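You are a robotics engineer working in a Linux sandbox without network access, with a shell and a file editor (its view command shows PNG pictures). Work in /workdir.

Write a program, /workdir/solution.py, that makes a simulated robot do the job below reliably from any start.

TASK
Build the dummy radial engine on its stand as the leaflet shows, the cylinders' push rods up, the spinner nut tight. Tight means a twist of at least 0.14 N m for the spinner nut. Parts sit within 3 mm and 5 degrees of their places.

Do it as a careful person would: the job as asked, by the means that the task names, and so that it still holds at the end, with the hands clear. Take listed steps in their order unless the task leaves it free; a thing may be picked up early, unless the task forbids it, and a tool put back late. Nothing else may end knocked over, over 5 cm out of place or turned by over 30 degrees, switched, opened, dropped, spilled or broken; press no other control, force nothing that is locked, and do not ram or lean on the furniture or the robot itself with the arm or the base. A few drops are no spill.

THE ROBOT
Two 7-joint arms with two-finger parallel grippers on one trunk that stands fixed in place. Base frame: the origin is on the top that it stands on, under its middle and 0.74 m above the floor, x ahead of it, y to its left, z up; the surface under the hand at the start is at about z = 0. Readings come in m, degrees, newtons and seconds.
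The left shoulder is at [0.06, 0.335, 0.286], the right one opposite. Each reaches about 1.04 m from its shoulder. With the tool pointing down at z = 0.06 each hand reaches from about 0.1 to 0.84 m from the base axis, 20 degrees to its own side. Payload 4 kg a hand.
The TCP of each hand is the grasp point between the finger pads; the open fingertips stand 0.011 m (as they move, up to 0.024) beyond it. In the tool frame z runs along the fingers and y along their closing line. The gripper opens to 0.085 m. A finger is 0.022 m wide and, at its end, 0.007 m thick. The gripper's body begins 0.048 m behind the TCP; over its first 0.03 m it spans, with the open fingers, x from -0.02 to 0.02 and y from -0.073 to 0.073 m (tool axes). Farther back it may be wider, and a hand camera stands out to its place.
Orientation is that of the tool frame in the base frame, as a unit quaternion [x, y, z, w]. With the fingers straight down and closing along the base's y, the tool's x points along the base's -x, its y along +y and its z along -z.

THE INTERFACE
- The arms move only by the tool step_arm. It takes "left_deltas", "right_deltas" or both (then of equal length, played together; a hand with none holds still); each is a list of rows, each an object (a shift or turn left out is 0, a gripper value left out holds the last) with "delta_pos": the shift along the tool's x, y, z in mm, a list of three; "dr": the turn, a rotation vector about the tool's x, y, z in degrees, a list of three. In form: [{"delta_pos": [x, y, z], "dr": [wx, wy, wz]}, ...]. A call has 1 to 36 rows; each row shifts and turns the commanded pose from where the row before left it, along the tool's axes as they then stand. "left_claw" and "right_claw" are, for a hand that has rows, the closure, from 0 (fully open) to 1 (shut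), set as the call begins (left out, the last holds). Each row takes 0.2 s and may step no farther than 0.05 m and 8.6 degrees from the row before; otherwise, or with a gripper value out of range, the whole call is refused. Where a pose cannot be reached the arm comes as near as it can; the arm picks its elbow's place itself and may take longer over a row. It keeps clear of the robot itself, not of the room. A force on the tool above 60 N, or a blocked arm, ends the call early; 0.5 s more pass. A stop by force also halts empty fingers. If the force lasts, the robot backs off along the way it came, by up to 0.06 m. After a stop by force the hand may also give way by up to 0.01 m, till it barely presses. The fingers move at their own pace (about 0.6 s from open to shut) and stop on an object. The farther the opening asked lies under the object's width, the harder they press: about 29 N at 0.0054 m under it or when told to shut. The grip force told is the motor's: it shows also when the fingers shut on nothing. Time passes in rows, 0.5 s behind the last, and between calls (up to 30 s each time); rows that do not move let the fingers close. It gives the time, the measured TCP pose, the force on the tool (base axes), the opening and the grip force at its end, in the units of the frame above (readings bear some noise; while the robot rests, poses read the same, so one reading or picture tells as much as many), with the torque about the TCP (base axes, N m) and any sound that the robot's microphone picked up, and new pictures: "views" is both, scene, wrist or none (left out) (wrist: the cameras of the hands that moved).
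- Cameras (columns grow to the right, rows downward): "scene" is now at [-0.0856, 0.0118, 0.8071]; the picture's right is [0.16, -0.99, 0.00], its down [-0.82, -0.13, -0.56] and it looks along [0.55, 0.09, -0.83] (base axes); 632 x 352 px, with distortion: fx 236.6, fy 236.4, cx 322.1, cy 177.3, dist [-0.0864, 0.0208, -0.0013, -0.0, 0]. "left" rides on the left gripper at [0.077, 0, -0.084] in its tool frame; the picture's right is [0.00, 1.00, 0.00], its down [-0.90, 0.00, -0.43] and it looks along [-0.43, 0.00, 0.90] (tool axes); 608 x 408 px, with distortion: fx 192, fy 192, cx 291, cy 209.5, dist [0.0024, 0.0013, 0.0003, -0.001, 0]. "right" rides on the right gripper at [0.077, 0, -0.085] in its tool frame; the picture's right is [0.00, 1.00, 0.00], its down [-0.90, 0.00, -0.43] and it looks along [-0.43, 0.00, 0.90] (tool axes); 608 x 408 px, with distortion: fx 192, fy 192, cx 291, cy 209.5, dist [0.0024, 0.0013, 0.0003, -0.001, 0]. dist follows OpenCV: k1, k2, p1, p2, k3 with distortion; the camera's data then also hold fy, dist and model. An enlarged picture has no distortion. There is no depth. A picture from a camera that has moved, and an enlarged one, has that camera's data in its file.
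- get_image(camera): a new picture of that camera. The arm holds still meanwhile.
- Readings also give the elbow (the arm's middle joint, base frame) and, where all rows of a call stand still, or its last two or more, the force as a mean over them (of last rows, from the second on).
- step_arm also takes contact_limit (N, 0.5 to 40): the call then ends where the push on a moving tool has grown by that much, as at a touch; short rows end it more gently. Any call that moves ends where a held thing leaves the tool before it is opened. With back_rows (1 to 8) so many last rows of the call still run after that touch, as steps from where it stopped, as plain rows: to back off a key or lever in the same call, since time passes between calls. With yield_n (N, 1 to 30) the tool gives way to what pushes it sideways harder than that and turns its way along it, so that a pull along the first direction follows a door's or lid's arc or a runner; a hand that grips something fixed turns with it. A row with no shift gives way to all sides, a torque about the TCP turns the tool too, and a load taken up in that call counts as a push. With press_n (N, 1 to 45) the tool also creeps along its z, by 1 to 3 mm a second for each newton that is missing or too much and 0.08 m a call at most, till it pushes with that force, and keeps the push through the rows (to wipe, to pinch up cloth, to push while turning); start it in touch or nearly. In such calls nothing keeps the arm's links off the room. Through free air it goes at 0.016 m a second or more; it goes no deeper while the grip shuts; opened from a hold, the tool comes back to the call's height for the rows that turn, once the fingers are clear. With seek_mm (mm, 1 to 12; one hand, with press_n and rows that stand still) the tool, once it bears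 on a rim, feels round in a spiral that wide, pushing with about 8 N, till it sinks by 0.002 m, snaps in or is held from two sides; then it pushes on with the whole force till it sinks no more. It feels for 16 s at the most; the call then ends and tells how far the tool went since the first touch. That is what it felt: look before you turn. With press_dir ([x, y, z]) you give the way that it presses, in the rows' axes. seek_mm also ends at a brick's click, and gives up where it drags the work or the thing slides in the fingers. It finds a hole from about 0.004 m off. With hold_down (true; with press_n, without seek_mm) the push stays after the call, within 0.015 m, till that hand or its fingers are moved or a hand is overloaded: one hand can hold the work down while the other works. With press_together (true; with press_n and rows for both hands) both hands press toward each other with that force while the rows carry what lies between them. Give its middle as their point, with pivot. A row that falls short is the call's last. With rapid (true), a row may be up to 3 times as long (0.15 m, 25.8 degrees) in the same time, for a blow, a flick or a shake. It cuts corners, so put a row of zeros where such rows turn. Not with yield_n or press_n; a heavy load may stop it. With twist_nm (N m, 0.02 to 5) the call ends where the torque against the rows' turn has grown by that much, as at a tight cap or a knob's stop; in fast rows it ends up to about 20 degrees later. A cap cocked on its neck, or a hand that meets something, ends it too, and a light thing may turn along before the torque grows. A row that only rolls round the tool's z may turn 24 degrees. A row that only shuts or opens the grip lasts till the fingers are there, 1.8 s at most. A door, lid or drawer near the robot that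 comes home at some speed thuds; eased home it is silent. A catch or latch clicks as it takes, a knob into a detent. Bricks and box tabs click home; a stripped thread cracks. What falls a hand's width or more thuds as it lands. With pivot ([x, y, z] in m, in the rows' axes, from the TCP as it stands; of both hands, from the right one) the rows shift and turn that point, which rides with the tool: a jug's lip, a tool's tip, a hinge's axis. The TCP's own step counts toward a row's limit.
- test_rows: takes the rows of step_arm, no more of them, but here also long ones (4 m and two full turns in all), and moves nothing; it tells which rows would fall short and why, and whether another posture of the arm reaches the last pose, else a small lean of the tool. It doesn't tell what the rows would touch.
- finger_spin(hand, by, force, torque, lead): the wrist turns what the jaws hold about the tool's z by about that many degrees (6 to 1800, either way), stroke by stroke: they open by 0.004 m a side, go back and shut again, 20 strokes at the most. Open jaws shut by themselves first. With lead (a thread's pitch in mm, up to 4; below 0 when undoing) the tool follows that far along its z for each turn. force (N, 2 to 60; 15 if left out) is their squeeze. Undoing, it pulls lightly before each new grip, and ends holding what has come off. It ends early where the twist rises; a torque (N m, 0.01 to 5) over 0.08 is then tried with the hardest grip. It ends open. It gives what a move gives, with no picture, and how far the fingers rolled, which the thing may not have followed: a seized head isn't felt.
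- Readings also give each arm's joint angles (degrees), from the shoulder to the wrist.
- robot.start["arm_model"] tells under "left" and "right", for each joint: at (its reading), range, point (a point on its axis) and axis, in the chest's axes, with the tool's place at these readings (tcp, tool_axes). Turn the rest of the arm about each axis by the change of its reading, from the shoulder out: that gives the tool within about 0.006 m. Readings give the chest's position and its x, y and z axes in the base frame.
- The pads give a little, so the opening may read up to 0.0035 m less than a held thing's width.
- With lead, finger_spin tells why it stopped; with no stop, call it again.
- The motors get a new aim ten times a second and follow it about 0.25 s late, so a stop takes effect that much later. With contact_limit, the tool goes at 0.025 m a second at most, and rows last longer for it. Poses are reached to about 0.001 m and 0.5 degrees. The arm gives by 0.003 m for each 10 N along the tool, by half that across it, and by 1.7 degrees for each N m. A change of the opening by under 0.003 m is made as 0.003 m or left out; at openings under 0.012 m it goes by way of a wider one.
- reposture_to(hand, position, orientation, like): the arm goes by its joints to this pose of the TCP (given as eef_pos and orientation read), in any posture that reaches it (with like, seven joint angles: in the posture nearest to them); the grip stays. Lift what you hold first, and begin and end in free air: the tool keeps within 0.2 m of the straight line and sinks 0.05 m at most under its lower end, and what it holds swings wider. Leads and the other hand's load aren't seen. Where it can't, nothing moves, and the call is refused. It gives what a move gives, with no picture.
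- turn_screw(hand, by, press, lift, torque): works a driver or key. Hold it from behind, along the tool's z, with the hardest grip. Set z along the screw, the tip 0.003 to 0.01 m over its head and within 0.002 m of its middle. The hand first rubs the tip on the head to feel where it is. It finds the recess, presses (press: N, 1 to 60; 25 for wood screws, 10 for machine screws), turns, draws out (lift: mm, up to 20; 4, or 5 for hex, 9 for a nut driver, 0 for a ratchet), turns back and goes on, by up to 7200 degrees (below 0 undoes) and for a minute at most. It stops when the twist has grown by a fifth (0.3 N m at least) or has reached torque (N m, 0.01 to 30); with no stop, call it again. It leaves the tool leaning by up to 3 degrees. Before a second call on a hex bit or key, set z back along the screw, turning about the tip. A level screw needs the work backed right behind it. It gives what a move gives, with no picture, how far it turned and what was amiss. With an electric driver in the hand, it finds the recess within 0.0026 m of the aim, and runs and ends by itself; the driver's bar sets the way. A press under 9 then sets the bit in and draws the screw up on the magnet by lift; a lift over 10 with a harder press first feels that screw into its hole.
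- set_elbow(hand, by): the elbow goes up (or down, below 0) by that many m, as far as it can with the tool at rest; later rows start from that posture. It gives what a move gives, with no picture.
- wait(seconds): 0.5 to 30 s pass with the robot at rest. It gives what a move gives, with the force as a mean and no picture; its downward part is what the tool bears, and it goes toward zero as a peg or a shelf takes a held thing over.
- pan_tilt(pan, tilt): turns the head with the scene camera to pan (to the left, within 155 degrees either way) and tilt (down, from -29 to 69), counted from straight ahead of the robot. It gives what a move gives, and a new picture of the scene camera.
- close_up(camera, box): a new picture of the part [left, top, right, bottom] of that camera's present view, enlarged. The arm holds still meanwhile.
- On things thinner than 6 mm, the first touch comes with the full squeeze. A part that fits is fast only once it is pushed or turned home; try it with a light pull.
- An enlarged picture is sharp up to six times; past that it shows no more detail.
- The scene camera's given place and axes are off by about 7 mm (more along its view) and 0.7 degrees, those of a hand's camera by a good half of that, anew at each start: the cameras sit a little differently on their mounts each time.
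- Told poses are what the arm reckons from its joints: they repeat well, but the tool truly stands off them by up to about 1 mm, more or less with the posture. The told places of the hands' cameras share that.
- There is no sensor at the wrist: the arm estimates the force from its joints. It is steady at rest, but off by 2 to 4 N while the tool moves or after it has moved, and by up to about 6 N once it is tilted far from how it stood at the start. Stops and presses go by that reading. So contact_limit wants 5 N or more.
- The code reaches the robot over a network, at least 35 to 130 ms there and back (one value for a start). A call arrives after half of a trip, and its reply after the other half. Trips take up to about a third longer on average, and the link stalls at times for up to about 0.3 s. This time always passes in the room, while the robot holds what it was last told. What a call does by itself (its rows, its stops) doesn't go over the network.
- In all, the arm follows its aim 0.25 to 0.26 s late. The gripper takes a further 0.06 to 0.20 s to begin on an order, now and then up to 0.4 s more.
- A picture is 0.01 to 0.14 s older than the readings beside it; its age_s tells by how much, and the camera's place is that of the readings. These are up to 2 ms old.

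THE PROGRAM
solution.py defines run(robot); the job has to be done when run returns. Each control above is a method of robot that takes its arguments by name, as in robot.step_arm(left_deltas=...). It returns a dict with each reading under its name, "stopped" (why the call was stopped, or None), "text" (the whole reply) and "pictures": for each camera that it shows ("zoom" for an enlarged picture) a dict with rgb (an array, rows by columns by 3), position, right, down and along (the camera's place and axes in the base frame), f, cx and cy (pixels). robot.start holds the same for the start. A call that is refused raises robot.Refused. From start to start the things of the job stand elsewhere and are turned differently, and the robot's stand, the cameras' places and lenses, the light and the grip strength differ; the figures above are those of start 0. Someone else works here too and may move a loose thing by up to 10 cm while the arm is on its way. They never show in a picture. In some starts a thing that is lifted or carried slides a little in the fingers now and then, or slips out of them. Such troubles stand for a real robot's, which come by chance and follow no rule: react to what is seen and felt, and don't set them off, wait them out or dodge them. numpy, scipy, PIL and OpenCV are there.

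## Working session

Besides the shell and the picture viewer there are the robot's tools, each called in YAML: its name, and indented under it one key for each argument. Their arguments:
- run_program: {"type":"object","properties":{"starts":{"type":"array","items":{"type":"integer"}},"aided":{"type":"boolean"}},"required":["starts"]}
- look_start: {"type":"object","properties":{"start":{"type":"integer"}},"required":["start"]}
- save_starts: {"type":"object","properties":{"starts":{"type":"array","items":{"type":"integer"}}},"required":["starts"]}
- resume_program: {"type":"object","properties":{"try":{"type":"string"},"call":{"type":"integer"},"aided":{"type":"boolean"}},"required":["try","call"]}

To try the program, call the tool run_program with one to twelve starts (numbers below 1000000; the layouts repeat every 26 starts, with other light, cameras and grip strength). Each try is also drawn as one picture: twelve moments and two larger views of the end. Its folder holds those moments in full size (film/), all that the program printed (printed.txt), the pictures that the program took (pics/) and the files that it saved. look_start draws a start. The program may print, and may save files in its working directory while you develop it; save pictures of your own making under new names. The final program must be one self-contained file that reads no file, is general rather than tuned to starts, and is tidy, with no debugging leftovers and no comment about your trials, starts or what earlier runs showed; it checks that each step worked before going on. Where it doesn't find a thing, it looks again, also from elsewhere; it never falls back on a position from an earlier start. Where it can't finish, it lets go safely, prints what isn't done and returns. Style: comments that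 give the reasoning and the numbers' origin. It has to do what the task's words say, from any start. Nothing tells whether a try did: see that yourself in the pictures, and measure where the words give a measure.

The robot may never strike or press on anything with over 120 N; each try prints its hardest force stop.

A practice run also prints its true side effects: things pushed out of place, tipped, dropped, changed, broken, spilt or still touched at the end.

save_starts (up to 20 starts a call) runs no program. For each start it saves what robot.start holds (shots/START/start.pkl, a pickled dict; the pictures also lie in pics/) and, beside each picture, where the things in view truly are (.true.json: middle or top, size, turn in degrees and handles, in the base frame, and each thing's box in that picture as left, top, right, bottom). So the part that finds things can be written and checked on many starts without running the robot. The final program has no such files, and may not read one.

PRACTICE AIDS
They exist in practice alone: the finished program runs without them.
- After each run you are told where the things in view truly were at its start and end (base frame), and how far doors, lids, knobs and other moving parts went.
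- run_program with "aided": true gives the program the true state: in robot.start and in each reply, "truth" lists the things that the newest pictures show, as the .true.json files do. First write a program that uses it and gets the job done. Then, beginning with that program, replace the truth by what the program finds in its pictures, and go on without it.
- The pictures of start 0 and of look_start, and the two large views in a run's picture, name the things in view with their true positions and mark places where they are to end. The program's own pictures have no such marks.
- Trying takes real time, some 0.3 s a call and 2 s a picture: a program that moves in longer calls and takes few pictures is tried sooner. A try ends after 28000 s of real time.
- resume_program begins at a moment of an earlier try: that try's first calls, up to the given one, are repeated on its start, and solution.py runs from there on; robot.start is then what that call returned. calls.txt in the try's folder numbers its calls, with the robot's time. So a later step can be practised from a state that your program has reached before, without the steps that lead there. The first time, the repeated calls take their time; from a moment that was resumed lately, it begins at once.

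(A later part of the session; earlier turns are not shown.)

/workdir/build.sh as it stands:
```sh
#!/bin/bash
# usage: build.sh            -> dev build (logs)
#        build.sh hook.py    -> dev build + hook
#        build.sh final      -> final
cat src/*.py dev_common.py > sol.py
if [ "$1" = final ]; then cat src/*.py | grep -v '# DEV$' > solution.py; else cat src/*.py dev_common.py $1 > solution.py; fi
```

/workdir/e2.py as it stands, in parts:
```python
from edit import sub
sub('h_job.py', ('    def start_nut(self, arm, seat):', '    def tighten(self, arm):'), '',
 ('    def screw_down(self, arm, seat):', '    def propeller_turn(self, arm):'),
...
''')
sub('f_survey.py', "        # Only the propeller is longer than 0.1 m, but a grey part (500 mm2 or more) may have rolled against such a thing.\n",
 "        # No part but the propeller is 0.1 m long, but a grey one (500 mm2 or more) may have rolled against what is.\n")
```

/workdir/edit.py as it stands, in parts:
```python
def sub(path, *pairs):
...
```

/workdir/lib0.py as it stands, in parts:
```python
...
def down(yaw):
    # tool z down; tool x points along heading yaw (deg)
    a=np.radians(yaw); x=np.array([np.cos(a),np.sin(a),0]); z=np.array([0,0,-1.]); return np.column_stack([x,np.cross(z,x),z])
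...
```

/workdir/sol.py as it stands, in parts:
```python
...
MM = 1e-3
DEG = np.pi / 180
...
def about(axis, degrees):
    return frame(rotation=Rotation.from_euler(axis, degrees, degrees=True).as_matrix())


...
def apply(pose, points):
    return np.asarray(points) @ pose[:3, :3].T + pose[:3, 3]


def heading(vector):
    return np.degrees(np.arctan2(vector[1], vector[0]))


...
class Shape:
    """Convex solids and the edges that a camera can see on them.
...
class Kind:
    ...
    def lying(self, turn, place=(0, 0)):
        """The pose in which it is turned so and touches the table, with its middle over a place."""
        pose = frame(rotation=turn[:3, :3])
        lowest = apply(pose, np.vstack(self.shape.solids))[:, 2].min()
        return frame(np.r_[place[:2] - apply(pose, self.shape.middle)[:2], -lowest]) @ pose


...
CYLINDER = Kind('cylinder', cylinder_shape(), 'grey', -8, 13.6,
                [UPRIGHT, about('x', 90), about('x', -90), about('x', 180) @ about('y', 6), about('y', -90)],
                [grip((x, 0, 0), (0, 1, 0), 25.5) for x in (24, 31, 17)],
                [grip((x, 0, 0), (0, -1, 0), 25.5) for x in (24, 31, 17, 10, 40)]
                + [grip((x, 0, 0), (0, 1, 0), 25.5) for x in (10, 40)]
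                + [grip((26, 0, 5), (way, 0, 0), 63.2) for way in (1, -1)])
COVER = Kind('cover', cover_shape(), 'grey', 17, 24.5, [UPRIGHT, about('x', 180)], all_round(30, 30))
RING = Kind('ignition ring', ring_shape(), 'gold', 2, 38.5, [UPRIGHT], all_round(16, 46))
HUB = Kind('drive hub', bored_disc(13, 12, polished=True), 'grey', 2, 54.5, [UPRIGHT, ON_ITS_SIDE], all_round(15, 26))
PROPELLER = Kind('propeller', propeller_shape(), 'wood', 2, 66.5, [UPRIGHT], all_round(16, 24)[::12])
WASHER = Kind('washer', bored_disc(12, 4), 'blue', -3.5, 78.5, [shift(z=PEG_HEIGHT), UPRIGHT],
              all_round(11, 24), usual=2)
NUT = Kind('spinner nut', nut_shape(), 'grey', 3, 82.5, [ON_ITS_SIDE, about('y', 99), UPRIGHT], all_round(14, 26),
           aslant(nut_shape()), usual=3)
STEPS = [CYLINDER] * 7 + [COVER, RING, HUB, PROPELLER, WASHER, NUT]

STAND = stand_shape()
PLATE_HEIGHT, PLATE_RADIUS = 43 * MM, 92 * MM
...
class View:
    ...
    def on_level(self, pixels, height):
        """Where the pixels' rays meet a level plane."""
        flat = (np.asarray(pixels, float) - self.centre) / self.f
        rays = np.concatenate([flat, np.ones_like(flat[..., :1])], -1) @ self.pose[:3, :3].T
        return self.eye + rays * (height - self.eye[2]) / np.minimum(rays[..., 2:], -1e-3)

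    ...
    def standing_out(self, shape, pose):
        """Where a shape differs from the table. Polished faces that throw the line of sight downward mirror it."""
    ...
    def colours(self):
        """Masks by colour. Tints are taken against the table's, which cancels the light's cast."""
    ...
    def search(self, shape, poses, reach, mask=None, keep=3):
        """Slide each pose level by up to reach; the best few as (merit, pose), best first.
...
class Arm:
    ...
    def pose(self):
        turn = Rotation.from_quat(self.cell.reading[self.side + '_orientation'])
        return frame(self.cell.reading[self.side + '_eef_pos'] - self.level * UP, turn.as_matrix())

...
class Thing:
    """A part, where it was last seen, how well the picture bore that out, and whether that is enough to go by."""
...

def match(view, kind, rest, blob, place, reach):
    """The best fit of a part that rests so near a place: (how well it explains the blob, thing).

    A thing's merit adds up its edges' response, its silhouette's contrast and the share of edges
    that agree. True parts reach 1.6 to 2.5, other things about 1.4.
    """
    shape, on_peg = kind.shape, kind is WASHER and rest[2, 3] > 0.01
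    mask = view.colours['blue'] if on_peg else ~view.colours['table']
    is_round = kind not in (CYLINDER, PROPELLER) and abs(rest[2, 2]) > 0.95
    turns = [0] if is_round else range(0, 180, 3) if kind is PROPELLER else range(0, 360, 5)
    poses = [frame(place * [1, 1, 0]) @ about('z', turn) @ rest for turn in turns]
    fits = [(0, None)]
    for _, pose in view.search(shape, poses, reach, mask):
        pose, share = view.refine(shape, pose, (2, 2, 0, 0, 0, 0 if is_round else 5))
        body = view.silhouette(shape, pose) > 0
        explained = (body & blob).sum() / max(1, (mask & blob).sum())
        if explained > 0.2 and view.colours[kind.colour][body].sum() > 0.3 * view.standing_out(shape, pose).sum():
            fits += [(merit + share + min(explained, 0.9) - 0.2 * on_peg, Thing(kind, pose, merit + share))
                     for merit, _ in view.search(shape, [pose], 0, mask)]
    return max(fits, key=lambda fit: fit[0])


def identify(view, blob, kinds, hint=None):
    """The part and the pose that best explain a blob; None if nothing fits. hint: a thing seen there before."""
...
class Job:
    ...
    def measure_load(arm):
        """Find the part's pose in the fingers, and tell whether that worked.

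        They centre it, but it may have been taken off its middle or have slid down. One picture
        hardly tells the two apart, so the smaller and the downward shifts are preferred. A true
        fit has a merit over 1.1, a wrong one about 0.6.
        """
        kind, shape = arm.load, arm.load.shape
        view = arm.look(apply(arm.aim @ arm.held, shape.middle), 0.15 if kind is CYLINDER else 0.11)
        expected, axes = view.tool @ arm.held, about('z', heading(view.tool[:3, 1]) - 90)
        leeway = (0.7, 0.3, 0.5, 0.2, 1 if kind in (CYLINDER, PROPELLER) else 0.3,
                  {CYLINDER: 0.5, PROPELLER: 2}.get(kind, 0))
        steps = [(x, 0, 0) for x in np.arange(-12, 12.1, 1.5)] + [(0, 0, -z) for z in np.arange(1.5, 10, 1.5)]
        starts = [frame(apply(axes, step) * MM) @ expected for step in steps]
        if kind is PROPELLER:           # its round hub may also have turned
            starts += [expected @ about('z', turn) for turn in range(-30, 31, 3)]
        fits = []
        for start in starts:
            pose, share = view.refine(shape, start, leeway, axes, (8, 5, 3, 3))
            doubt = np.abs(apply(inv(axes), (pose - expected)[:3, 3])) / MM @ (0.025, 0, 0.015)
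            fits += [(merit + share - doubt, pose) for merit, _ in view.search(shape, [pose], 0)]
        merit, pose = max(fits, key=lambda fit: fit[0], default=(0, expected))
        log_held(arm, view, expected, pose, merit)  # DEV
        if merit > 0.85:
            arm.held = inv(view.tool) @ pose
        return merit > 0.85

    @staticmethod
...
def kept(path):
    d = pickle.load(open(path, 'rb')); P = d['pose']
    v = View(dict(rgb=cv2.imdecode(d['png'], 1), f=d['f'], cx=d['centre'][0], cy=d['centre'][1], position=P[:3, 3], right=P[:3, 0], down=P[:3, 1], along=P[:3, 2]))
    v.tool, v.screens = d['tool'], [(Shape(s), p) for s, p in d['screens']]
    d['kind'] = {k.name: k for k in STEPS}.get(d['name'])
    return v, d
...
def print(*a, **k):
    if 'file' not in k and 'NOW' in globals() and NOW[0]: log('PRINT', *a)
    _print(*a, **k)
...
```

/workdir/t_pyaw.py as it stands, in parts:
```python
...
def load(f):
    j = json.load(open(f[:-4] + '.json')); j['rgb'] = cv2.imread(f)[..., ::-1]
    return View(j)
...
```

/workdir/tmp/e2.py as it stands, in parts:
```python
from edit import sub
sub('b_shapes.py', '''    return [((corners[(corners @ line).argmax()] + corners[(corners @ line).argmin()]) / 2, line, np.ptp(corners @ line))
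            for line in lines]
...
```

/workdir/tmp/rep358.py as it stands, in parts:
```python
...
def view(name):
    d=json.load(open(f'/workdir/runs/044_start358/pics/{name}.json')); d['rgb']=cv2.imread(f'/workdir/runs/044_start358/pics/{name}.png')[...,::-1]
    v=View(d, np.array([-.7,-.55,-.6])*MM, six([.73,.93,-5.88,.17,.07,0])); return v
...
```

```bash
cd /workdir && cat > e3.py <<'E'
from edit import sub
sub('b_shapes.py', "about('x', 180) @ about('y', 6)", "about('x', 180) @ about('y', 4)",
"STEPS = [CYLINDER] * 7 + [COVER, RING, HUB, PROPELLER, WASHER, NUT]\n",
"STEPS = [CYLINDER] * 7 + [COVER, RING, HUB, PROPELLER, WASHER, NUT]\nPUSH_RODS = Shape(CYLINDER.shape.solids[-3::2])\n")
sub('f_survey.py', "def match(view, kind, rest, blob, place, reach):",
'''def wrong_way_up(view, kind, pose):
    """Whether the picture belies a cylinder's pose, whose outline is nearly the same when it is upside down.

    Push rods on top answer with a merit of 0.45 to 0.7, bare fins with about 0.2.
    """
    if kind is not CYLINDER or abs(pose[2, 2]) < 0.95:
        return False
    if pose[2, 2] > 0:
        return any(merit < 0.33 for merit, _ in view.search(PUSH_RODS, [pose], 1 * MM))
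    righted = kind.lying(about('z', heading(pose[:3, 0])), apply(pose, kind.shape.middle))
    return any(merit > 0.45 for merit, _ in view.search(PUSH_RODS, [righted], 2 * MM))


def match(view, kind, rest, blob, place, reach):''',
"""        if explained > 0.2 and view.colours[kind.colour][body].sum() > 0.3 * view.standing_out(shape, pose).sum():
""",
"""        coloured = view.colours[kind.colour][body].sum() > 0.3 * view.standing_out(shape, pose).sum()
        if explained > 0.2 and coloured and not wrong_way_up(view, kind, pose):
""")
sub('h_job.py', """        if merit > 0.85:
            arm.held = inv(view.tool) @ pose
        return merit > 0.85
""", """        if merit < 0.85 or wrong_way_up(view, kind, pose):
            return False
        arm.held = inv(view.tool) @ pose
        return True
""")
E
python e3.py && ./build.sh && cat > t_cyl.py <<'E'
from sol import *
import sol, builtins, glob, sys; print = builtins.print
n = bad = 0
files = [f for g in sys.argv[1:] for f in sorted(glob.glob(g))]
for f in files:
    d = pickle.load(open(f, 'rb'))
    if d['tag'] != 'found': continue
    v, d = kept(f); blob = cv2.imdecode(d['blob'], 0) > 0
    at = v.on_level(np.argwhere(blob).mean(0)[::-1], .012)
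    t = min(d['truth'], key=lambda t: norm(np.array(t['centre']) - at), default=None)
    if not t or t['name'] != 'finned cylinder' or norm(np.array(t['centre']) - at) > .025: continue
    h = d['hint'] and Thing({k.name: k for k in STEPS}[d['hint'][0]], d['hint'][1], 2, d['hint'][2])
    th = identify(v, blob, dict.fromkeys(STEPS), h); n += 1
    ok = th and th.kind is CYLINDER and abs(th.pose[2, 2] - np.cos(t['tilt'] * DEG)) < .3
    if not ok or t['tilt'] > 20 or d['guess'] is None or d['guess'][2, 2] < .9:
        bad += not ok
        print('ok ' if ok else 'BAD', f[5:], 'tilt', t['tilt'], 'was', d['name'], d['guess'] is not None and round(d['guess'][2, 2], 1), 'now', th and (th.kind.name, float(round(th.pose[2, 2], 1)), float(round(th.merit, 2))), sol.RIVALS, flush=True)
print(n, bad)
E
(python t_cyl.py 'runs/049*/k*' 'runs/042*/k*' 'runs/033_start20/k*' > tmp/a.txt &  python t_cyl.py 'runs/046*/k*' 'runs/045*/k*' 'runs/028_start45/k*' > tmp/b.txt; wait); cat tmp/a.txt tmp/b.txt
```

```text
ok  049_start363/k002_found.pkl tilt 177 was cylinder 1.0 now ('cylinder', -1.0, 2.13) [('cyl', 2.88), ('cyl', 2.62), ('cyl', 2.54)]
BAD 049_start363/k008_found.pkl tilt 177 was cylinder 1.0 now ('cylinder', 1.0, 1.81) [('cyl', 2.86), ('cyl', 2.81), ('cyl', 2.51)]
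ok  049_start363/k012_found.pkl tilt 177 was cylinder 1.0 now ('cylinder', -1.0, 2.06) [('cyl', 2.81), ('cyl', 2.48), ('spi', 2.47)]
ok  042_start1038/k003_found.pkl tilt 0 was cylinder -1.0 now ('cylinder', 1.0, 2.03) [('cyl', 2.93), ('spi', 2.22), ('spi', 2.21)]
ok  042_start1038/k016_found.pkl tilt 0 was cylinder -1.0 now ('cylinder', 1.0, 2.14) [('cyl', 3.04), ('spi', 2.12), ('spi', 1.78)]
ok  042_start1038/k050_found.pkl tilt 0 was cylinder -1.0 now ('cylinder', 1.0, 1.75) [('cyl', 2.65), ('spi', 2.36), ('cyl', 2.29)]
ok  042_start1038/k053_found.pkl tilt 90 was cylinder 0.1 now ('cylinder', 0.1, 1.94) [('cyl', 2.84), ('cyl', 2.76), ('spi', 1.87)]
ok  033_start20/k010_found.pkl tilt 0 was cylinder -1.0 now ('cylinder', 1.0, 2.04) [('cyl', 2.94), ('spi', 2.19), ('spi', 2.15)]
ok  033_start20/k059_found.pkl tilt 0 was cylinder -1.0 now ('cylinder', 1.0, 2.16) [('cyl', 3.06), ('spi', 1.94), ('spi', 1.9)]
ok  033_start20/k062_found.pkl tilt 0 was cylinder -1.0 now ('cylinder', 1.0, 2.05) [('cyl', 2.95), ('spi', 2.1), ('spi', 1.98)]
ok  033_start20/k064_found.pkl tilt 0 was cylinder -1.0 now ('cylinder', 1.0, 1.73) [('cyl', 2.63), ('spi', 2.29), ('spi', 2.28)]
208 1
ok  046_start363/k056_found.pkl tilt 90 was cylinder -0.0 now ('cylinder', -0.0, 2.16) [('cyl', 2.91), ('cyl', 2.67), ('cyl', 2.45)]
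ok  046_start363/k059_found.pkl tilt 90 was cylinder -0.0 now ('cylinder', -0.0, 2.38) [('cyl', 3.43), ('cyl', 2.68), ('cov', 1.85)]
ok  046_start363/k064_found.pkl tilt 177 was cylinder -0.0 now ('cylinder', -1.0, 1.96) [('cyl', 2.71), ('cyl', 2.58), ('spi', 2.32)]
ok  046_start372/k040_found.pkl tilt 177 was cylinder -1.0 now ('cylinder', -1.0, 2.18) [('cyl', 2.93), ('cyl', 2.52), ('cyl', 2.48)]
ok  046_start372/k058_found.pkl tilt 177 was cylinder -1.0 now ('cylinder', -1.0, 1.81) [('cyl', 2.86), ('spi', 2.39), ('spi', 2.3)]
ok  046_start372/k064_found.pkl tilt 90 was cylinder 0.1 now ('cylinder', 0.1, 1.8) [('cyl', 2.7), ('cyl', 2.69), ('spi', 1.89)]
ok  046_start372/k070_found.pkl tilt 90 was cylinder 0.1 now ('cylinder', 0.1, 1.73) [('cyl', 2.78), ('cyl', 2.48), ('dri', 2.4)]
BAD 046_start383/k015_found.pkl tilt 0 was None False now None [('spi', 2.26), ('cyl', 2.22), ('dri', 2.22)]
282 1
```

```bash
cd /workdir; (python t_sim.py 0 4 0.05 > tmp/a.txt & python t_sim.py 4 8 0.05 > tmp/b.txt; wait); cut -c1-260 tmp/a.txt tmp/b.txt; python tmp/lint.py; ./build.sh
```

```text
0 L0 ok odd=0 n=23 t=717 cpu=48 | cyli+0F@0.27,-0.03 cyli+0 cyli+0 cyli+0 cyli+0 cyli+0 cyli+0 [moved cyli [ 0.39 -0.13]] cyli+0 cyli+0 [moved cyli [0.68 0.15]] cyli+0F@0.65,0.36 cyli+0 cove+0 igni+0 driv+15 prop+30 sq22s wash+0 spin+0FL@0.61,0.28 spin-30F@0.4
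1 L1 ok odd=0 n=24 t=748 cpu=18 | cyli+0 cyli+0 cyli+0 cyli+0 cyli+0 cyli+15 cyli+30F@0.64,0.22 cyli+0 cove+15 [moved cove [0.32 0.27]] cove+0 [ENGINE] igni+0 [slip up=1.0 [0.3  0.12]] <ignition ring slipped out.> igni+0 driv+15 driv+15 prop+0 sq14s wash+30 sp
2 L2 ok odd=0 n=24 t=702 cpu=14 | cyli+15Fd@0.31,-0.02 [slip up=1.0 [ 0.3  -0.05]] <cylinder slipped out.> cyli+0 cyli+0 [moved cyli [ 0.34 -0.16]] cyli+0 cyli+0 cyli+0 cyli+0 cyli+0 [moved cyli [ 0.24 -0.31]] cyli+0 cyli+0F@0.22,-0.10 cyli+0 cove+0 igni+15 dr
3 L3 ok odd=0 n=27 t=807 cpu=22 | driv+0F@0.63,0.15 propDRAG cyli+0 [moved cyli [0.53 0.12]] cyli+0 cyli+0 cyli+0 cyli+0 cyli-15 cyli+15 cyli+30F@0.71,0.25 cyli+0 cove+15 igni+30 driv+0 prop+0 sq12s wash+15 spin-30F@0.57,0.24 [slip up=-0.2 [0.37 0.4 ]] <spinne
4 L4 ok odd=0 n=19 t=802 cpu=28 | spin(H)+15FLd@0.61,0.20 propDRAG cyli+0 cyli+0 cyli+0 cyli+0 cyli+0 cyli+15 cyli-15 cove+15 igni+45 driv+30 prop+0 sq18s wash+30 spin+0FL@0.60,0.19 spin+60F@0.60,0.21 spin+0 sq32s
5 L5 ok odd=0 n=21 t=741 cpu=19 | driv+0F@0.66,0.27 prop(H)DRAG cyli+0 [moved cyli [0.41 0.34]] [moved cyli [0.47 0.27]] cyli-15d cyli+0 cyli+0 cyli+0 cyli+0 cyli+0 cyli-15 cove+0 igni+15 driv+0 prop+15 sq18s wash+45 spin-30F@0.60,0.12 spin+0 sq13s
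6 L6 ok odd=0 n=26 t=797 cpu=27 | cyli+0 [moved cyli [0.65 0.2 ]] cyli+0 cyli+0 cyli+15 cyli+15 cyli+0F@0.64,0.29 cyli+0 cyli+0 cyli+15F@0.66,0.21 cyli+0 [moved cyli [0.72 0.26]] cyli+0 cove+15 igni+0 driv+0 prop+0 sq15s wash+45 spin+15FL@0.26,0.13 spin+45F@0.
7 L7 ok odd=0 n=25 t=830 cpu=35 | cyli+0 cyli+0F@0.46,0.34 propDRAG cyli+0 cyli+0 [moved cyli [0.62 0.36]] cyli+0 cyli+0 cyli+0 cyli+0 cyli+0 cove+15 igni+45 [moved igni [0.04 0.25]] igni(H)-15F@0.60,0.18 (route 4s) igni+0 driv+15 prop+0 sq16s wash+15 spin+0FL
unused def run
unused def room1
unused def true_things
unused def kept
unused def resumed
unused local resumed {'start'}
unused local log_bias {'view', 'arm'}
unused import sys
unused import io
unused def restore
unused local restore {'Refused'}
unused def persistent_id
unused local persistent_id {'self'}
unused def reducer_override
unused local reducer_override {'self'}
unused def persistent_load
unused local persistent_load {'self'}
unused attr _CLS
unused global MOUNT0
undefined set()
```

run_program:
  starts: [390,391,392,393,394,395,396,397,398,399,400,401]
  aided: true

```text
start 390: the program ran to its end; ended at 1027 s after 438 calls; force stops 0; side effects: none; picture: runs/050_start390/film.png
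truly, at the start (base frame, m): finned cylinder middle [0.373, 0.018, 0.015], turned -125.0 degrees; finned cylinder middle [0.347, 0.125, 0.015], turned -91.0 degrees; finned cylinder middle [0.653, 0.086, 0.015], turned 71.0 degrees; finned cylinder middle [0.572, 0.018, 0.015], turned 30.0 degrees; finned cylinder middle [0.356, -0.187, 0.015], turned -57.0 degrees; finned cylinder middle [0.193, 0.005, 0.015], turned -161.0 degrees; finned cylinder middle [0.367, -0.08, 0.015], turned 51.0 degrees; crankcase cover middle [0.548, 0.314, 0.015], turned -10.0 degrees; ignition ring middle [0.632, 0.525, 0.005], turned 178.0 degrees; drive hub middle [0.809, 0.253, 0.006], turned -88.0 degrees; wooden propeller middle [0.594, 0.113, 0.006], turned -134.0 degrees; propeller washer middle [0.695, 0.273, 0.016], turned 34.0 degrees; spinner nut middle [0.629, 0.22, 0.013], turned 114.0 degrees; leaflet middle [0.372, 0.402, 0.133], turned 52.0 degrees; washer peg middle [0.695, 0.273, 0.011], turned 34.0 degrees
truly, at the end (base frame, m): finned cylinder middle [0.433, 0.122, 0.059], turned -122.0 degrees; finned cylinder middle [0.484, 0.116, 0.059], turned -71.0 degrees; finned cylinder middle [0.423, 0.213, 0.059], turned 135.0 degrees; finned cylinder middle [0.514, 0.203, 0.059], turned 32.0 degrees; finned cylinder middle [0.519, 0.153, 0.059], turned -20.0 degrees; finned cylinder middle [0.406, 0.165, 0.059], turned -174.0 degrees; finned cylinder middle [0.471, 0.23, 0.059], turned 83.0 degrees; crankcase cover middle [0.465, 0.172, 0.083], turned -26.0 degrees; ignition ring middle [0.464, 0.171, 0.087], turned 164.0 degrees; drive hub middle [0.465, 0.172, 0.104], turned -103.0 degrees; wooden propeller middle [0.464, 0.172, 0.116], turned -135.0 degrees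; propeller washer middle [0.464, 0.172, 0.124], turned 20.0 degrees; spinner nut middle [0.465, 0.172, 0.143], turned -178.0 degrees
The engine is built and its nut is tight.

start 391: the program ran to its end; ended at 827 s after 376 calls; force stops 0; side effects: none; picture: runs/050_start391/film.png
truly, at the start (base frame, m): finned cylinder middle [0.883, 0.304, 0.015], turned 37.0 degrees; finned cylinder middle [0.575, 0.292, 0.015], turned -74.0 degrees; finned cylinder middle [0.698, 0.323, 0.015], turned -54.0 degrees; finned cylinder middle [0.77, 0.402, 0.015], turned 164.0 degrees; finned cylinder middle [0.577, 0.134, 0.015], turned -45.0 degrees; finned cylinder middle [0.68, 0.118, 0.015], turned -22.0 degrees; finned cylinder middle [0.822, 0.203, 0.015], turned -54.0 degrees; crankcase cover middle [0.281, 0.233, 0.015], turned -178.0 degrees; ignition ring middle [0.306, 0.113, 0.005], turned -147.0 degrees; drive hub middle [0.117, 0.148, 0.006], turned 49.0 degrees; wooden propeller middle [0.373, 0.386, 0.006], turned 16.0 degrees; propeller washer middle [0.183, 0.305, 0.016], turned 171.0 degrees; spinner nut middle [0.614, 0.405, 0.013], turned -148.0 degrees; leaflet middle [0.474, -0.072, 0.133], turned -173.0 degrees; washer peg middle [0.183, 0.305, 0.011], turned 171.0 degrees
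truly, at the end (base frame, m): finned cylinder middle [0.425, 0.26, 0.059], turned 116.0 degrees; finned cylinder middle [0.45, 0.148, 0.059], turned -90.0 degrees; finned cylinder middle [0.496, 0.171, 0.059], turned -39.0 degrees; finned cylinder middle [0.394, 0.22, 0.059], turned 167.0 degrees; finned cylinder middle [0.507, 0.22, 0.059], turned 13.0 degrees; finned cylinder middle [0.475, 0.26, 0.059], turned 64.0 degrees; finned cylinder middle [0.404, 0.171, 0.059], turned -142.0 degrees; crankcase cover middle [0.45, 0.207, 0.083], turned -178.0 degrees; ignition ring middle [0.45, 0.207, 0.087], turned -147.0 degrees; drive hub middle [0.45, 0.207, 0.104], turned 38.0 degrees; wooden propeller middle [0.45, 0.207, 0.116], turned 1.0 degrees; propeller washer middle [0.45, 0.207, 0.124], turned 173.0 degrees; spinner nut middle [0.45, 0.207, 0.143], turned 121.0 degrees
The engine is built and its nut is tight.

start 392: the program ran to its end; ended at 1143 s after 551 calls; force stops 0; side effects: none; picture: runs/050_start392/film.png
truly, at the start (base frame, m): finned cylinder middle [0.282, -0.265, 0.015], turned -108.0 degrees; finned cylinder middle [0.191, -0.057, 0.015], turned 31.0 degrees; finned cylinder middle [0.261, 0.173, 0.015], turned 35.0 degrees; finned cylinder middle [0.268, -0.11, 0.015], turned 70.0 degrees; finned cylinder middle [0.392, 0.0, 0.015], turned 130.0 degrees; finned cylinder middle [0.225, 0.077, 0.015], turned 125.0 degrees; finned cylinder middle [0.368, 0.108, 0.015], turned 108.0 degrees; crankcase cover middle [0.622, 0.219, 0.015], turned 62.0 degrees; ignition ring middle [0.767, 0.411, 0.005], turned 94.0 degrees; drive hub middle [0.58, 0.294, 0.006], turned -170.0 degrees; wooden propeller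 middle [0.652, 0.087, 0.006], turned -125.0 degrees; propeller washer middle [0.68, 0.299, 0.016], turned 26.0 degrees; spinner nut middle [0.755, 0.2, 0.013], turned -163.0 degrees; leaflet middle [0.405, 0.415, 0.133], turned 36.0 degrees
truly, at the end (base frame, m): finned cylinder middle [0.484, 0.117, 0.059], turned -71.0 degrees; finned cylinder middle [0.514, 0.203, 0.059], turned 32.0 degrees; finned cylinder middle [0.52, 0.153, 0.059], turned -19.0 degrees; finned cylinder middle [0.471, 0.23, 0.059], turned 83.0 degrees; finned cylinder middle [0.407, 0.166, 0.059], turned -174.0 degrees; finned cylinder middle [0.434, 0.123, 0.059], turned -122.0 degrees; finned cylinder middle [0.423, 0.214, 0.059], turned 135.0 degrees; crankcase cover middle [0.465, 0.172, 0.083], turned 77.0 degrees; ignition ring middle [0.465, 0.172, 0.087], turned 104.0 degrees; drive hub middle [0.465, 0.172, 0.104], turned -154.0 degrees; wooden propeller middle [0.465, 0.171, 0.116], turned -134.0 degrees; propeller washer middle [0.464, 0.172, 0.124], turned 40.0 degrees; spinner nut middle [0.465, 0.172, 0.143], turned -133.0 degrees
Setback: the cylinder slipped out.
Setback: the cylinder slipped out.
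Setback: the ignition ring slipped out.
The engine is built and its nut is tight.

start 393: the program ran to its end; ended at 872 s after 438 calls; force stops 0; side effects: none; picture: runs/050_start393/film.png
truly, at the start (base frame, m): finned cylinder middle [0.617, 0.224, 0.015], turned 65.0 degrees; finned cylinder middle [0.864, 0.27, 0.015], turned -147.0 degrees; finned cylinder middle [0.601, 0.368, 0.015], turned 89.0 degrees; finned cylinder middle [0.798, 0.192, 0.015], turned 159.0 degrees; finned cylinder middle [0.709, 0.295, 0.015], turned 85.0 degrees; finned cylinder middle [0.555, 0.098, 0.015], turned -128.0 degrees; finned cylinder middle [0.702, 0.115, 0.015], turned 23.0 degrees; crankcase cover middle [0.22, 0.141, 0.015], turned 136.0 degrees; ignition ring middle [0.054, 0.191, 0.005], turned -111.0 degrees; drive hub middle [0.325, 0.059, 0.006], turned 173.0 degrees; wooden propeller middle [0.434, 0.277, 0.006], turned 158.0 degrees; propeller washer middle [0.257, 0.306, 0.016], turned 149.0 degrees; spinner nut middle [0.343, 0.371, 0.013], turned 75.0 degrees; leaflet middle [0.458, -0.115, 0.133], turned 170.0 degrees; washer peg middle [0.257, 0.306, 0.011], turned 149.0 degrees
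truly, at the end (base frame, m): finned cylinder middle [0.375, 0.21, 0.059], turned 116.0 degrees; finned cylinder middle [0.4, 0.099, 0.059], turned -90.0 degrees; finned cylinder middle [0.425, 0.209, 0.059], turned 64.0 degrees; finned cylinder middle [0.343, 0.17, 0.059], turned 167.0 degrees; finned cylinder middle [0.457, 0.17, 0.059], turned 13.0 degrees; finned cylinder middle [0.355, 0.121, 0.059], turned -141.0 degrees; finned cylinder middle [0.446, 0.121, 0.059], turned -39.0 degrees; crankcase cover middle [0.4, 0.157, 0.083], turned 132.0 degrees; ignition ring middle [0.401, 0.158, 0.087], turned -111.0 degrees; drive hub middle [0.4, 0.157, 0.104], turned -128.0 degrees; wooden propeller middle [0.4, 0.157, 0.116], turned -179.0 degrees; propeller washer middle [0.4, 0.157, 0.124], turned 142.0 degrees; spinner nut middle [0.4, 0.157, 0.143], turned -55.0 degrees
Setback: the cover slipped out.
The engine is built and its nut is tight.

start 394: the program ran to its end; ended at 812 s after 419 calls; force stops 0; side effects: none; picture: runs/050_start394/film.png
truly, at the start (base frame, m): finned cylinder middle [0.533, 0.276, 0.015], turned -97.0 degrees; finned cylinder middle [0.674, 0.285, 0.015], turned 154.0 degrees; finned cylinder middle [0.549, 0.076, 0.015], turned -123.0 degrees; finned cylinder middle [0.762, 0.098, 0.015], turned 97.0 degrees; finned cylinder middle [0.78, 0.249, 0.015], turned 30.0 degrees; finned cylinder middle [0.596, 0.31, 0.015], turned -64.0 degrees; finned cylinder middle [0.64, 0.085, 0.015], turned 10.0 degrees; crankcase cover middle [0.172, 0.132, 0.015], turned 40.0 degrees; ignition ring middle [0.069, 0.228, 0.005], turned -107.0 degrees; drive hub middle [0.02, 0.127, 0.006], turned 132.0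 degrees; wooden propeller middle [0.359, 0.269, 0.006], turned 166.0 degrees; propeller washer middle [0.198, 0.321, 0.016], turned -159.0 degrees; spinner nut middle [0.289, 0.18, 0.013], turned 144.0 degrees; leaflet middle [0.4, -0.113, 0.133], turned 179.0 degrees
truly, at the end (base frame, m): finned cylinder middle [0.4, 0.098, 0.059], turned -90.0 degrees; finned cylinder middle [0.343, 0.17, 0.059], turned 167.0 degrees; finned cylinder middle [0.354, 0.121, 0.059], turned -141.0 degrees; finned cylinder middle [0.375, 0.209, 0.059], turned 116.0 degrees; finned cylinder middle [0.425, 0.209, 0.059], turned 64.0 degrees; finned cylinder middle [0.446, 0.121, 0.059], turned -39.0 degrees; finned cylinder middle [0.457, 0.17, 0.059], turned 13.0 degrees; crankcase cover middle [0.4, 0.157, 0.083], turned 41.0 degrees; ignition ring middle [0.399, 0.157, 0.087], turned -107.0 degrees; wooden propeller middle [0.4, 0.157, 0.116], turned -179.0 degrees; spinner nut middle [0.602, 0.235, 0.012], turned -128.0 degrees
Setback: the washer slipped out.
Not finished: no washer can be found and reached. Still to be fitted: washer, spinner nut.

start 395: the program ran to its end; ended at 920 s after 436 calls; force stops 0; side effects: none; picture: runs/050_start395/film.png
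truly, at the start (base frame, m): finned cylinder middle [0.477, 0.3, 0.015], turned 9.0 degrees; finned cylinder middle [0.546, 0.244, 0.015], turned -77.0 degrees; finned cylinder middle [0.7, 0.173, 0.015], turned 70.0 degrees; finned cylinder middle [0.609, 0.192, 0.015], turned 81.0 degrees; finned cylinder middle [0.724, 0.064, 0.015], turned 180.0 degrees; finned cylinder middle [0.812, 0.151, 0.015], turned -143.0 degrees; finned cylinder middle [0.561, 0.086, 0.015], turned 10.0 degrees; crankcase cover middle [0.169, 0.04, 0.015], turned 92.0 degrees; ignition ring middle [-0.034, 0.154, 0.005], turned -58.0 degrees; drive hub middle [0.497, 0.089, 0.006], turned -104.0 degrees; wooden propeller middle [0.27, 0.174, 0.006], turned 96.0 degrees; propeller washer middle [0.162, 0.359, 0.016], turned 171.0 degrees; spinner nut middle [0.195, 0.125, 0.013], turned -103.0 degrees; leaflet middle [0.453, -0.122, 0.133], turned 164.0 degrees
truly, at the end (base frame, m): finned cylinder middle [0.446, 0.121, 0.059], turned -39.0 degrees; finned cylinder middle [0.4, 0.098, 0.059], turned -90.0 degrees; finned cylinder middle [0.375, 0.21, 0.059], turned 115.0 degrees; finned cylinder middle [0.425, 0.21, 0.059], turned 64.0 degrees; finned cylinder middle [0.343, 0.17, 0.059], turned 167.0 degrees; finned cylinder middle [0.354, 0.121, 0.059], turned -142.0 degrees; finned cylinder middle [0.457, 0.17, 0.059], turned 13.0 degrees; crankcase cover middle [0.4, 0.157, 0.083], turned 90.0 degrees; ignition ring middle [0.399, 0.157, 0.087], turned -58.0 degrees; drive hub middle [0.4, 0.157, 0.104], turned -9.0 degrees; wooden propeller middle [0.4, 0.157, 0.116], turned 180.0 degrees; propeller washer middle [0.4, 0.157, 0.124], turned 172.0 degrees; spinner nut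 middle [0.4, 0.157, 0.143], turned -43.0 degrees
The engine is built and its nut is tight.

start 396: the program ran to its end; ended at 925 s after 457 calls; force stops 0; side effects: none; picture: runs/050_start396/film.png
truly, at the start (base frame, m): finned cylinder middle [0.596, 0.264, 0.015], turned -47.0 degrees; finned cylinder middle [0.785, 0.066, 0.015], turned -3.0 degrees; finned cylinder middle [0.396, 0.351, 0.015], turned -151.0 degrees; finned cylinder middle [0.534, 0.096, 0.015], turned 94.0 degrees; finned cylinder middle [0.808, 0.248, 0.015], turned 81.0 degrees; finned cylinder middle [0.613, 0.178, 0.015], turned 126.0 degrees; finned cylinder middle [0.731, 0.264, 0.015], turned 42.0 degrees; crankcase cover middle [0.297, 0.291, 0.015], turned 72.0 degrees; ignition ring middle [0.328, 0.116, 0.005], turned 19.0 degrees; drive hub middle [0.296, 0.209, 0.006], turned 81.0 degrees; wooden propeller middle [0.622, 0.349, 0.006], turned -167.0 degrees; propeller washer middle [0.158, 0.314, 0.016], turned -157.0 degrees; spinner nut middle [0.146, 0.141, 0.013], turned -126.0 degrees; leaflet middle [0.43, -0.07, 0.133], turned 179.0 degrees
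truly, at the end (base frame, m): finned cylinder middle [0.45, 0.149, 0.059], turned -90.0 degrees; finned cylinder middle [0.495, 0.171, 0.059], turned -39.0 degrees; finned cylinder middle [0.404, 0.171, 0.059], turned -142.0 degrees; finned cylinder middle [0.476, 0.259, 0.059], turned 64.0 degrees; finned cylinder middle [0.393, 0.22, 0.059], turned 166.0 degrees; finned cylinder middle [0.425, 0.259, 0.059], turned 115.0 degrees; finned cylinder middle [0.507, 0.22, 0.059], turned 12.0 degrees; crankcase cover middle [0.45, 0.207, 0.083], turned 71.0 degrees; ignition ring middle [0.45, 0.207, 0.087], turned 18.0 degrees; drive hub middle [0.45, 0.207, 0.104], turned 82.0 degrees; wooden propeller middle [0.45, 0.207, 0.116], turned 180.0 degrees; propeller washer middle [0.45, 0.207, 0.124], turned -100.0 degrees; spinner nut middle [0.45, 0.207, 0.143], turned 78.0 degrees
Setback: the fingers missed the cylinder.
The engine is built and its nut is tight.

start 397: the program ran to its end; ended at 1052 s after 455 calls; force stops 0; side effects: none; picture: runs/050_start397/film.png
truly, at the start (base frame, m): finned cylinder middle [0.601, 0.268, 0.015], turned 140.0 degrees; finned cylinder middle [0.693, 0.344, 0.015], turned 40.0 degrees; finned cylinder middle [0.701, 0.029, 0.015], turned -37.0 degrees; finned cylinder middle [0.685, 0.147, 0.015], turned 152.0 degrees; finned cylinder middle [0.532, 0.172, 0.015], turned -148.0 degrees; finned cylinder middle [0.446, 0.27, 0.015], turned -34.0 degrees; finned cylinder middle [0.61, 0.107, 0.015], turned 75.0 degrees; crankcase cover middle [-0.051, 0.2, 0.015], turned -3.0 degrees; ignition ring middle [0.07, 0.238, 0.005], turned -150.0 degrees; drive hub middle [0.213, 0.245, 0.006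], turned -143.0 degrees; wooden propeller middle [0.291, 0.169, 0.006], turned -96.0 degrees; propeller washer middle [0.273, 0.346, 0.016], turned 159.0 degrees; spinner nut middle [0.352, 0.363, 0.013], turned 141.0 degrees; leaflet middle [0.404, -0.097, 0.133], turned 176.0 degrees; washer peg middle [0.273, 0.346, 0.011], turned 159.0 degrees
truly, at the end (base frame, m): finned cylinder middle [0.343, 0.17, 0.059], turned 167.0 degrees; finned cylinder middle [0.426, 0.21, 0.059], turned 64.0 degrees; finned cylinder middle [0.446, 0.121, 0.059], turned -38.0 degrees; finned cylinder middle [0.4, 0.098, 0.059], turned -90.0 degrees; finned cylinder middle [0.355, 0.121, 0.059], turned -141.0 degrees; finned cylinder middle [0.457, 0.17, 0.059], turned 13.0 degrees; finned cylinder middle [0.375, 0.209, 0.059], turned 116.0 degrees; crankcase cover middle [0.4, 0.157, 0.083], turned -3.0 degrees; ignition ring middle [0.401, 0.156, 0.087], turned -144.0 degrees; drive hub middle [0.4, 0.157, 0.104], turned -143.0 degrees; wooden propeller middle [0.4, 0.157, 0.116], turned -180.0 degrees; propeller washer middle [0.4, 0.157, 0.124], turned 163.0 degrees; spinner nut middle [0.4, 0.157, 0.143], turned 109.0 degrees
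Setback: the spinner nut slipped out.
The engine is built and its nut is tight.

start 398: the program ran to its end; ended at 1229 s after 593 calls; force stops 1, the hardest at 60 N; side effects: none; picture: runs/050_start398/film.png
truly, at the start (base frame, m): finned cylinder middle [0.712, 0.342, 0.015], turned 36.0 degrees; finned cylinder middle [0.543, 0.25, 0.015], turned 19.0 degrees; finned cylinder middle [0.741, 0.199, 0.015], turned -169.0 degrees; finned cylinder middle [0.636, 0.245, 0.015], turned -155.0 degrees; finned cylinder middle [0.509, 0.08, 0.015], turned -169.0 degrees; finned cylinder middle [0.636, 0.136, 0.015], turned -87.0 degrees; finned cylinder middle [0.539, 0.148, 0.015], turned 96.0 degrees; crankcase cover middle [0.147, 0.159, 0.015], turned 11.0 degrees; ignition ring middle [-0.038, 0.285, 0.005], turned -165.0 degrees; drive hub middle [0.247, 0.036, 0.006], turned -34.0 degrees; wooden propeller middle [0.371, 0.311, 0.006], turned -5.0 degrees; propeller washer middle [0.171, 0.337, 0.016], turned -164.0 degrees; spinner nut middle [0.286, 0.13, 0.013], turned -172.0 degrees; leaflet middle [0.523, -0.114, 0.133], turned 171.0 degrees
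truly, at the end (base frame, m): finned cylinder middle [0.457, 0.17, 0.059], turned 13.0 degrees; finned cylinder middle [0.425, 0.21, 0.059], turned 65.0 degrees; finned cylinder middle [0.375, 0.21, 0.059], turned 116.0 degrees; finned cylinder middle [0.355, 0.12, 0.059], turned -141.0 degrees; finned cylinder middle [0.343, 0.17, 0.059], turned 167.0 degrees; finned cylinder middle [0.4, 0.098, 0.059], turned -90.0 degrees; finned cylinder middle [0.446, 0.121, 0.059], turned -38.0 degrees; crankcase cover middle [0.4, 0.157, 0.083], turned 9.0 degrees; ignition ring middle [0.401, 0.157, 0.087], turned -165.0 degrees; drive hub middle [0.4, 0.157, 0.104], turned -34.0 degrees; wooden propeller middle [0.4, 0.157, 0.116], turned 1.0 degrees; propeller washer middle [0.4, 0.157, 0.124], turned -153.0 degrees; spinner nut middle [0.4, 0.157, 0.143], turned -53.0 degrees
Setback: the spinner nut slipped out.
Setback: the fingers missed the cover.
Setback: the washer slipped out.
Setback: the fingers missed the washer.
Setback: the washer slipped out.
Setback: the fingers missed the washer.
Setback: the fingers missed the washer.
Setback: the washer slipped out.
The engine is built and its nut is tight.

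start 399: the program ran to its end; ended at 1144 s after 516 calls; force stops 0; side effects: none; picture: runs/050_start399/film.png
truly, at the start (base frame, m): finned cylinder middle [0.571, 0.159, 0.015], turned -112.0 degrees; finned cylinder middle [0.674, 0.265, 0.015], turned 118.0 degrees; finned cylinder middle [0.681, 0.035, 0.015], turned -159.0 degrees; finned cylinder middle [0.7, 0.177, 0.015], turned -144.0 degrees; finned cylinder middle [0.578, 0.339, 0.015], turned 157.0 degrees; finned cylinder middle [0.501, 0.105, 0.015], turned -114.0 degrees; finned cylinder middle [0.408, 0.173, 0.015], turned -97.0 degrees; crankcase cover middle [0.071, 0.142, 0.015], turned -175.0 degrees; ignition ring middle [-0.049, 0.321, 0.005], turned 49.0 degrees; drive hub middle [0.217, 0.056, 0.006], turned -124.0 degrees; wooden propeller middle [0.236, 0.295, 0.006], turned 159.0 degrees; propeller washer middle [0.075, 0.249, 0.016], turned -180.0 degrees; spinner nut middle [0.152, 0.138, 0.013], turned -9.0 degrees; leaflet middle [0.37, -0.126, 0.133], turned -177.0 degrees
truly, at the end (base frame, m): finned cylinder middle [0.357, 0.17, 0.059], turned 13.0 degrees; finned cylinder middle [0.325, 0.21, 0.059], turned 64.0 degrees; finned cylinder middle [0.346, 0.121, 0.059], turned -38.0 degrees; finned cylinder middle [0.275, 0.21, 0.059], turned 116.0 degrees; finned cylinder middle [0.243, 0.17, 0.059], turned 167.0 degrees; finned cylinder middle [0.3, 0.099, 0.059], turned -90.0 degrees; finned cylinder middle [0.254, 0.12, 0.059], turned -141.0 degrees; crankcase cover middle [0.3, 0.157, 0.083], turned -176.0 degrees; ignition ring middle [0.299, 0.157, 0.087], turned 79.0 degrees; drive hub middle [0.3, 0.157, 0.104], turned -128.0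 degrees; wooden propeller middle [0.3, 0.157, 0.116], turned -180.0 degrees; propeller washer middle [0.3, 0.157, 0.124], turned -180.0 degrees; spinner nut middle [0.3, 0.157, 0.143], turned 103.0 degrees
Setback: the fingers missed the cylinder.
The engine is built and its nut is tight.

start 400: the program ran to its end; ended at 892 s after 396 calls; force stops 0; side effects: none; picture: runs/050_start400/film.png
truly, at the start (base frame, m): finned cylinder middle [0.63, 0.158, 0.015], turned 10.0 degrees; finned cylinder middle [0.758, 0.019, 0.015], turned -14.0 degrees; finned cylinder middle [0.763, 0.174, 0.015], turned 60.0 degrees; finned cylinder middle [0.805, 0.284, 0.015], turned 9.0 degrees; finned cylinder middle [0.551, 0.3, 0.015], turned -20.0 degrees; finned cylinder middle [0.551, 0.198, 0.015], turned -108.0 degrees; finned cylinder middle [0.522, 0.087, 0.015], turned -70.0 degrees; crankcase cover middle [0.14, 0.156, 0.015], turned 76.0 degrees; ignition ring middle [0.016, 0.169, 0.005], turned 77.0 degrees; drive hub middle [0.477, 0.325, 0.006], turned -57.0 degrees; wooden propeller middle [0.331, 0.305, 0.006], turned -17.0 degrees; propeller washer middle [0.158, 0.275, 0.016], turned -154.0 degrees; spinner nut middle [0.291, 0.052, 0.013], turned 60.0 degrees; leaflet middle [0.477, -0.123, 0.133], turned -171.0 degrees
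truly, at the end (base frame, m): finned cylinder middle [0.457, 0.17, 0.059], turned 13.0 degrees; finned cylinder middle [0.343, 0.17, 0.059], turned 167.0 degrees; finned cylinder middle [0.425, 0.21, 0.059], turned 65.0 degrees; finned cylinder middle [0.375, 0.21, 0.059], turned 116.0 degrees; finned cylinder middle [0.446, 0.12, 0.059], turned -38.0 degrees; finned cylinder middle [0.4, 0.099, 0.059], turned -90.0 degrees; finned cylinder middle [0.354, 0.12, 0.059], turned -141.0 degrees; crankcase cover middle [0.4, 0.157, 0.083], turned 76.0 degrees; ignition ring middle [0.399, 0.157, 0.087], turned 77.0 degrees; drive hub middle [0.4, 0.157, 0.104], turned -68.0 degrees; wooden propeller middle [0.4, 0.157, 0.116], turned 1.0 degrees; propeller washer middle [0.4, 0.157, 0.124], turned -142.0 degrees; spinner nut middle [0.4, 0.157, 0.143], turned 134.0 degrees
The engine is built and its nut is tight.

start 401: the program ran to its end; ended at 919 s after 434 calls; force stops 0; side effects: none; picture: runs/050_start401/film.png
truly, at the start (base frame, m): finned cylinder middle [0.45, 0.328, 0.015], turned -22.0 degrees; finned cylinder middle [0.603, 0.202, 0.015], turned -168.0 degrees; finned cylinder middle [0.596, 0.294, 0.015], turned -111.0 degrees; finned cylinder middle [0.575, 0.385, 0.015], turned -106.0 degrees; finned cylinder middle [0.697, 0.289, 0.015], turned 104.0 degrees; finned cylinder middle [0.808, 0.129, 0.015], turned -54.0 degrees; finned cylinder middle [0.594, 0.127, 0.015], turned 61.0 degrees; crankcase cover middle [0.214, 0.182, 0.015], turned 103.0 degrees; ignition ring middle [0.28, 0.281, 0.005], turned 22.0 degrees; drive hub middle [0.217, 0.104, 0.006], turned 180.0 degrees; wooden propeller middle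 [0.348, 0.304, 0.006], turned 87.0 degrees; propeller washer middle [0.165, 0.352, 0.016], turned 166.0 degrees; spinner nut middle [0.443, 0.393, 0.013], turned -152.0 degrees; leaflet middle [0.48, -0.088, 0.133], turned -166.0 degrees
truly, at the end (base frame, m): finned cylinder middle [0.496, 0.171, 0.059], turned -38.0 degrees; finned cylinder middle [0.393, 0.22, 0.059], turned 167.0 degrees; finned cylinder middle [0.45, 0.148, 0.059], turned -90.0 degrees; finned cylinder middle [0.404, 0.171, 0.059], turned -142.0 degrees; finned cylinder middle [0.424, 0.26, 0.059], turned 115.0 degrees; finned cylinder middle [0.507, 0.22, 0.059], turned 13.0 degrees; finned cylinder middle [0.475, 0.26, 0.059], turned 64.0 degrees; crankcase cover middle [0.45, 0.207, 0.083], turned 104.0 degrees; ignition ring middle [0.45, 0.207, 0.087], turned 22.0 degrees; drive hub middle [0.45, 0.207, 0.104], turned 176.0 degrees; wooden propeller middle [0.45, 0.207, 0.116], turned 0.0 degrees; propeller washer middle [0.45, 0.207, 0.124], turned 171.0 degrees; spinner nut middle [0.45, 0.207, 0.143], turned 80.0 degrees
Setback: the cover slipped out.
Setback: the fingers missed the ignition ring.
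The engine is built and its nut is tight.
```

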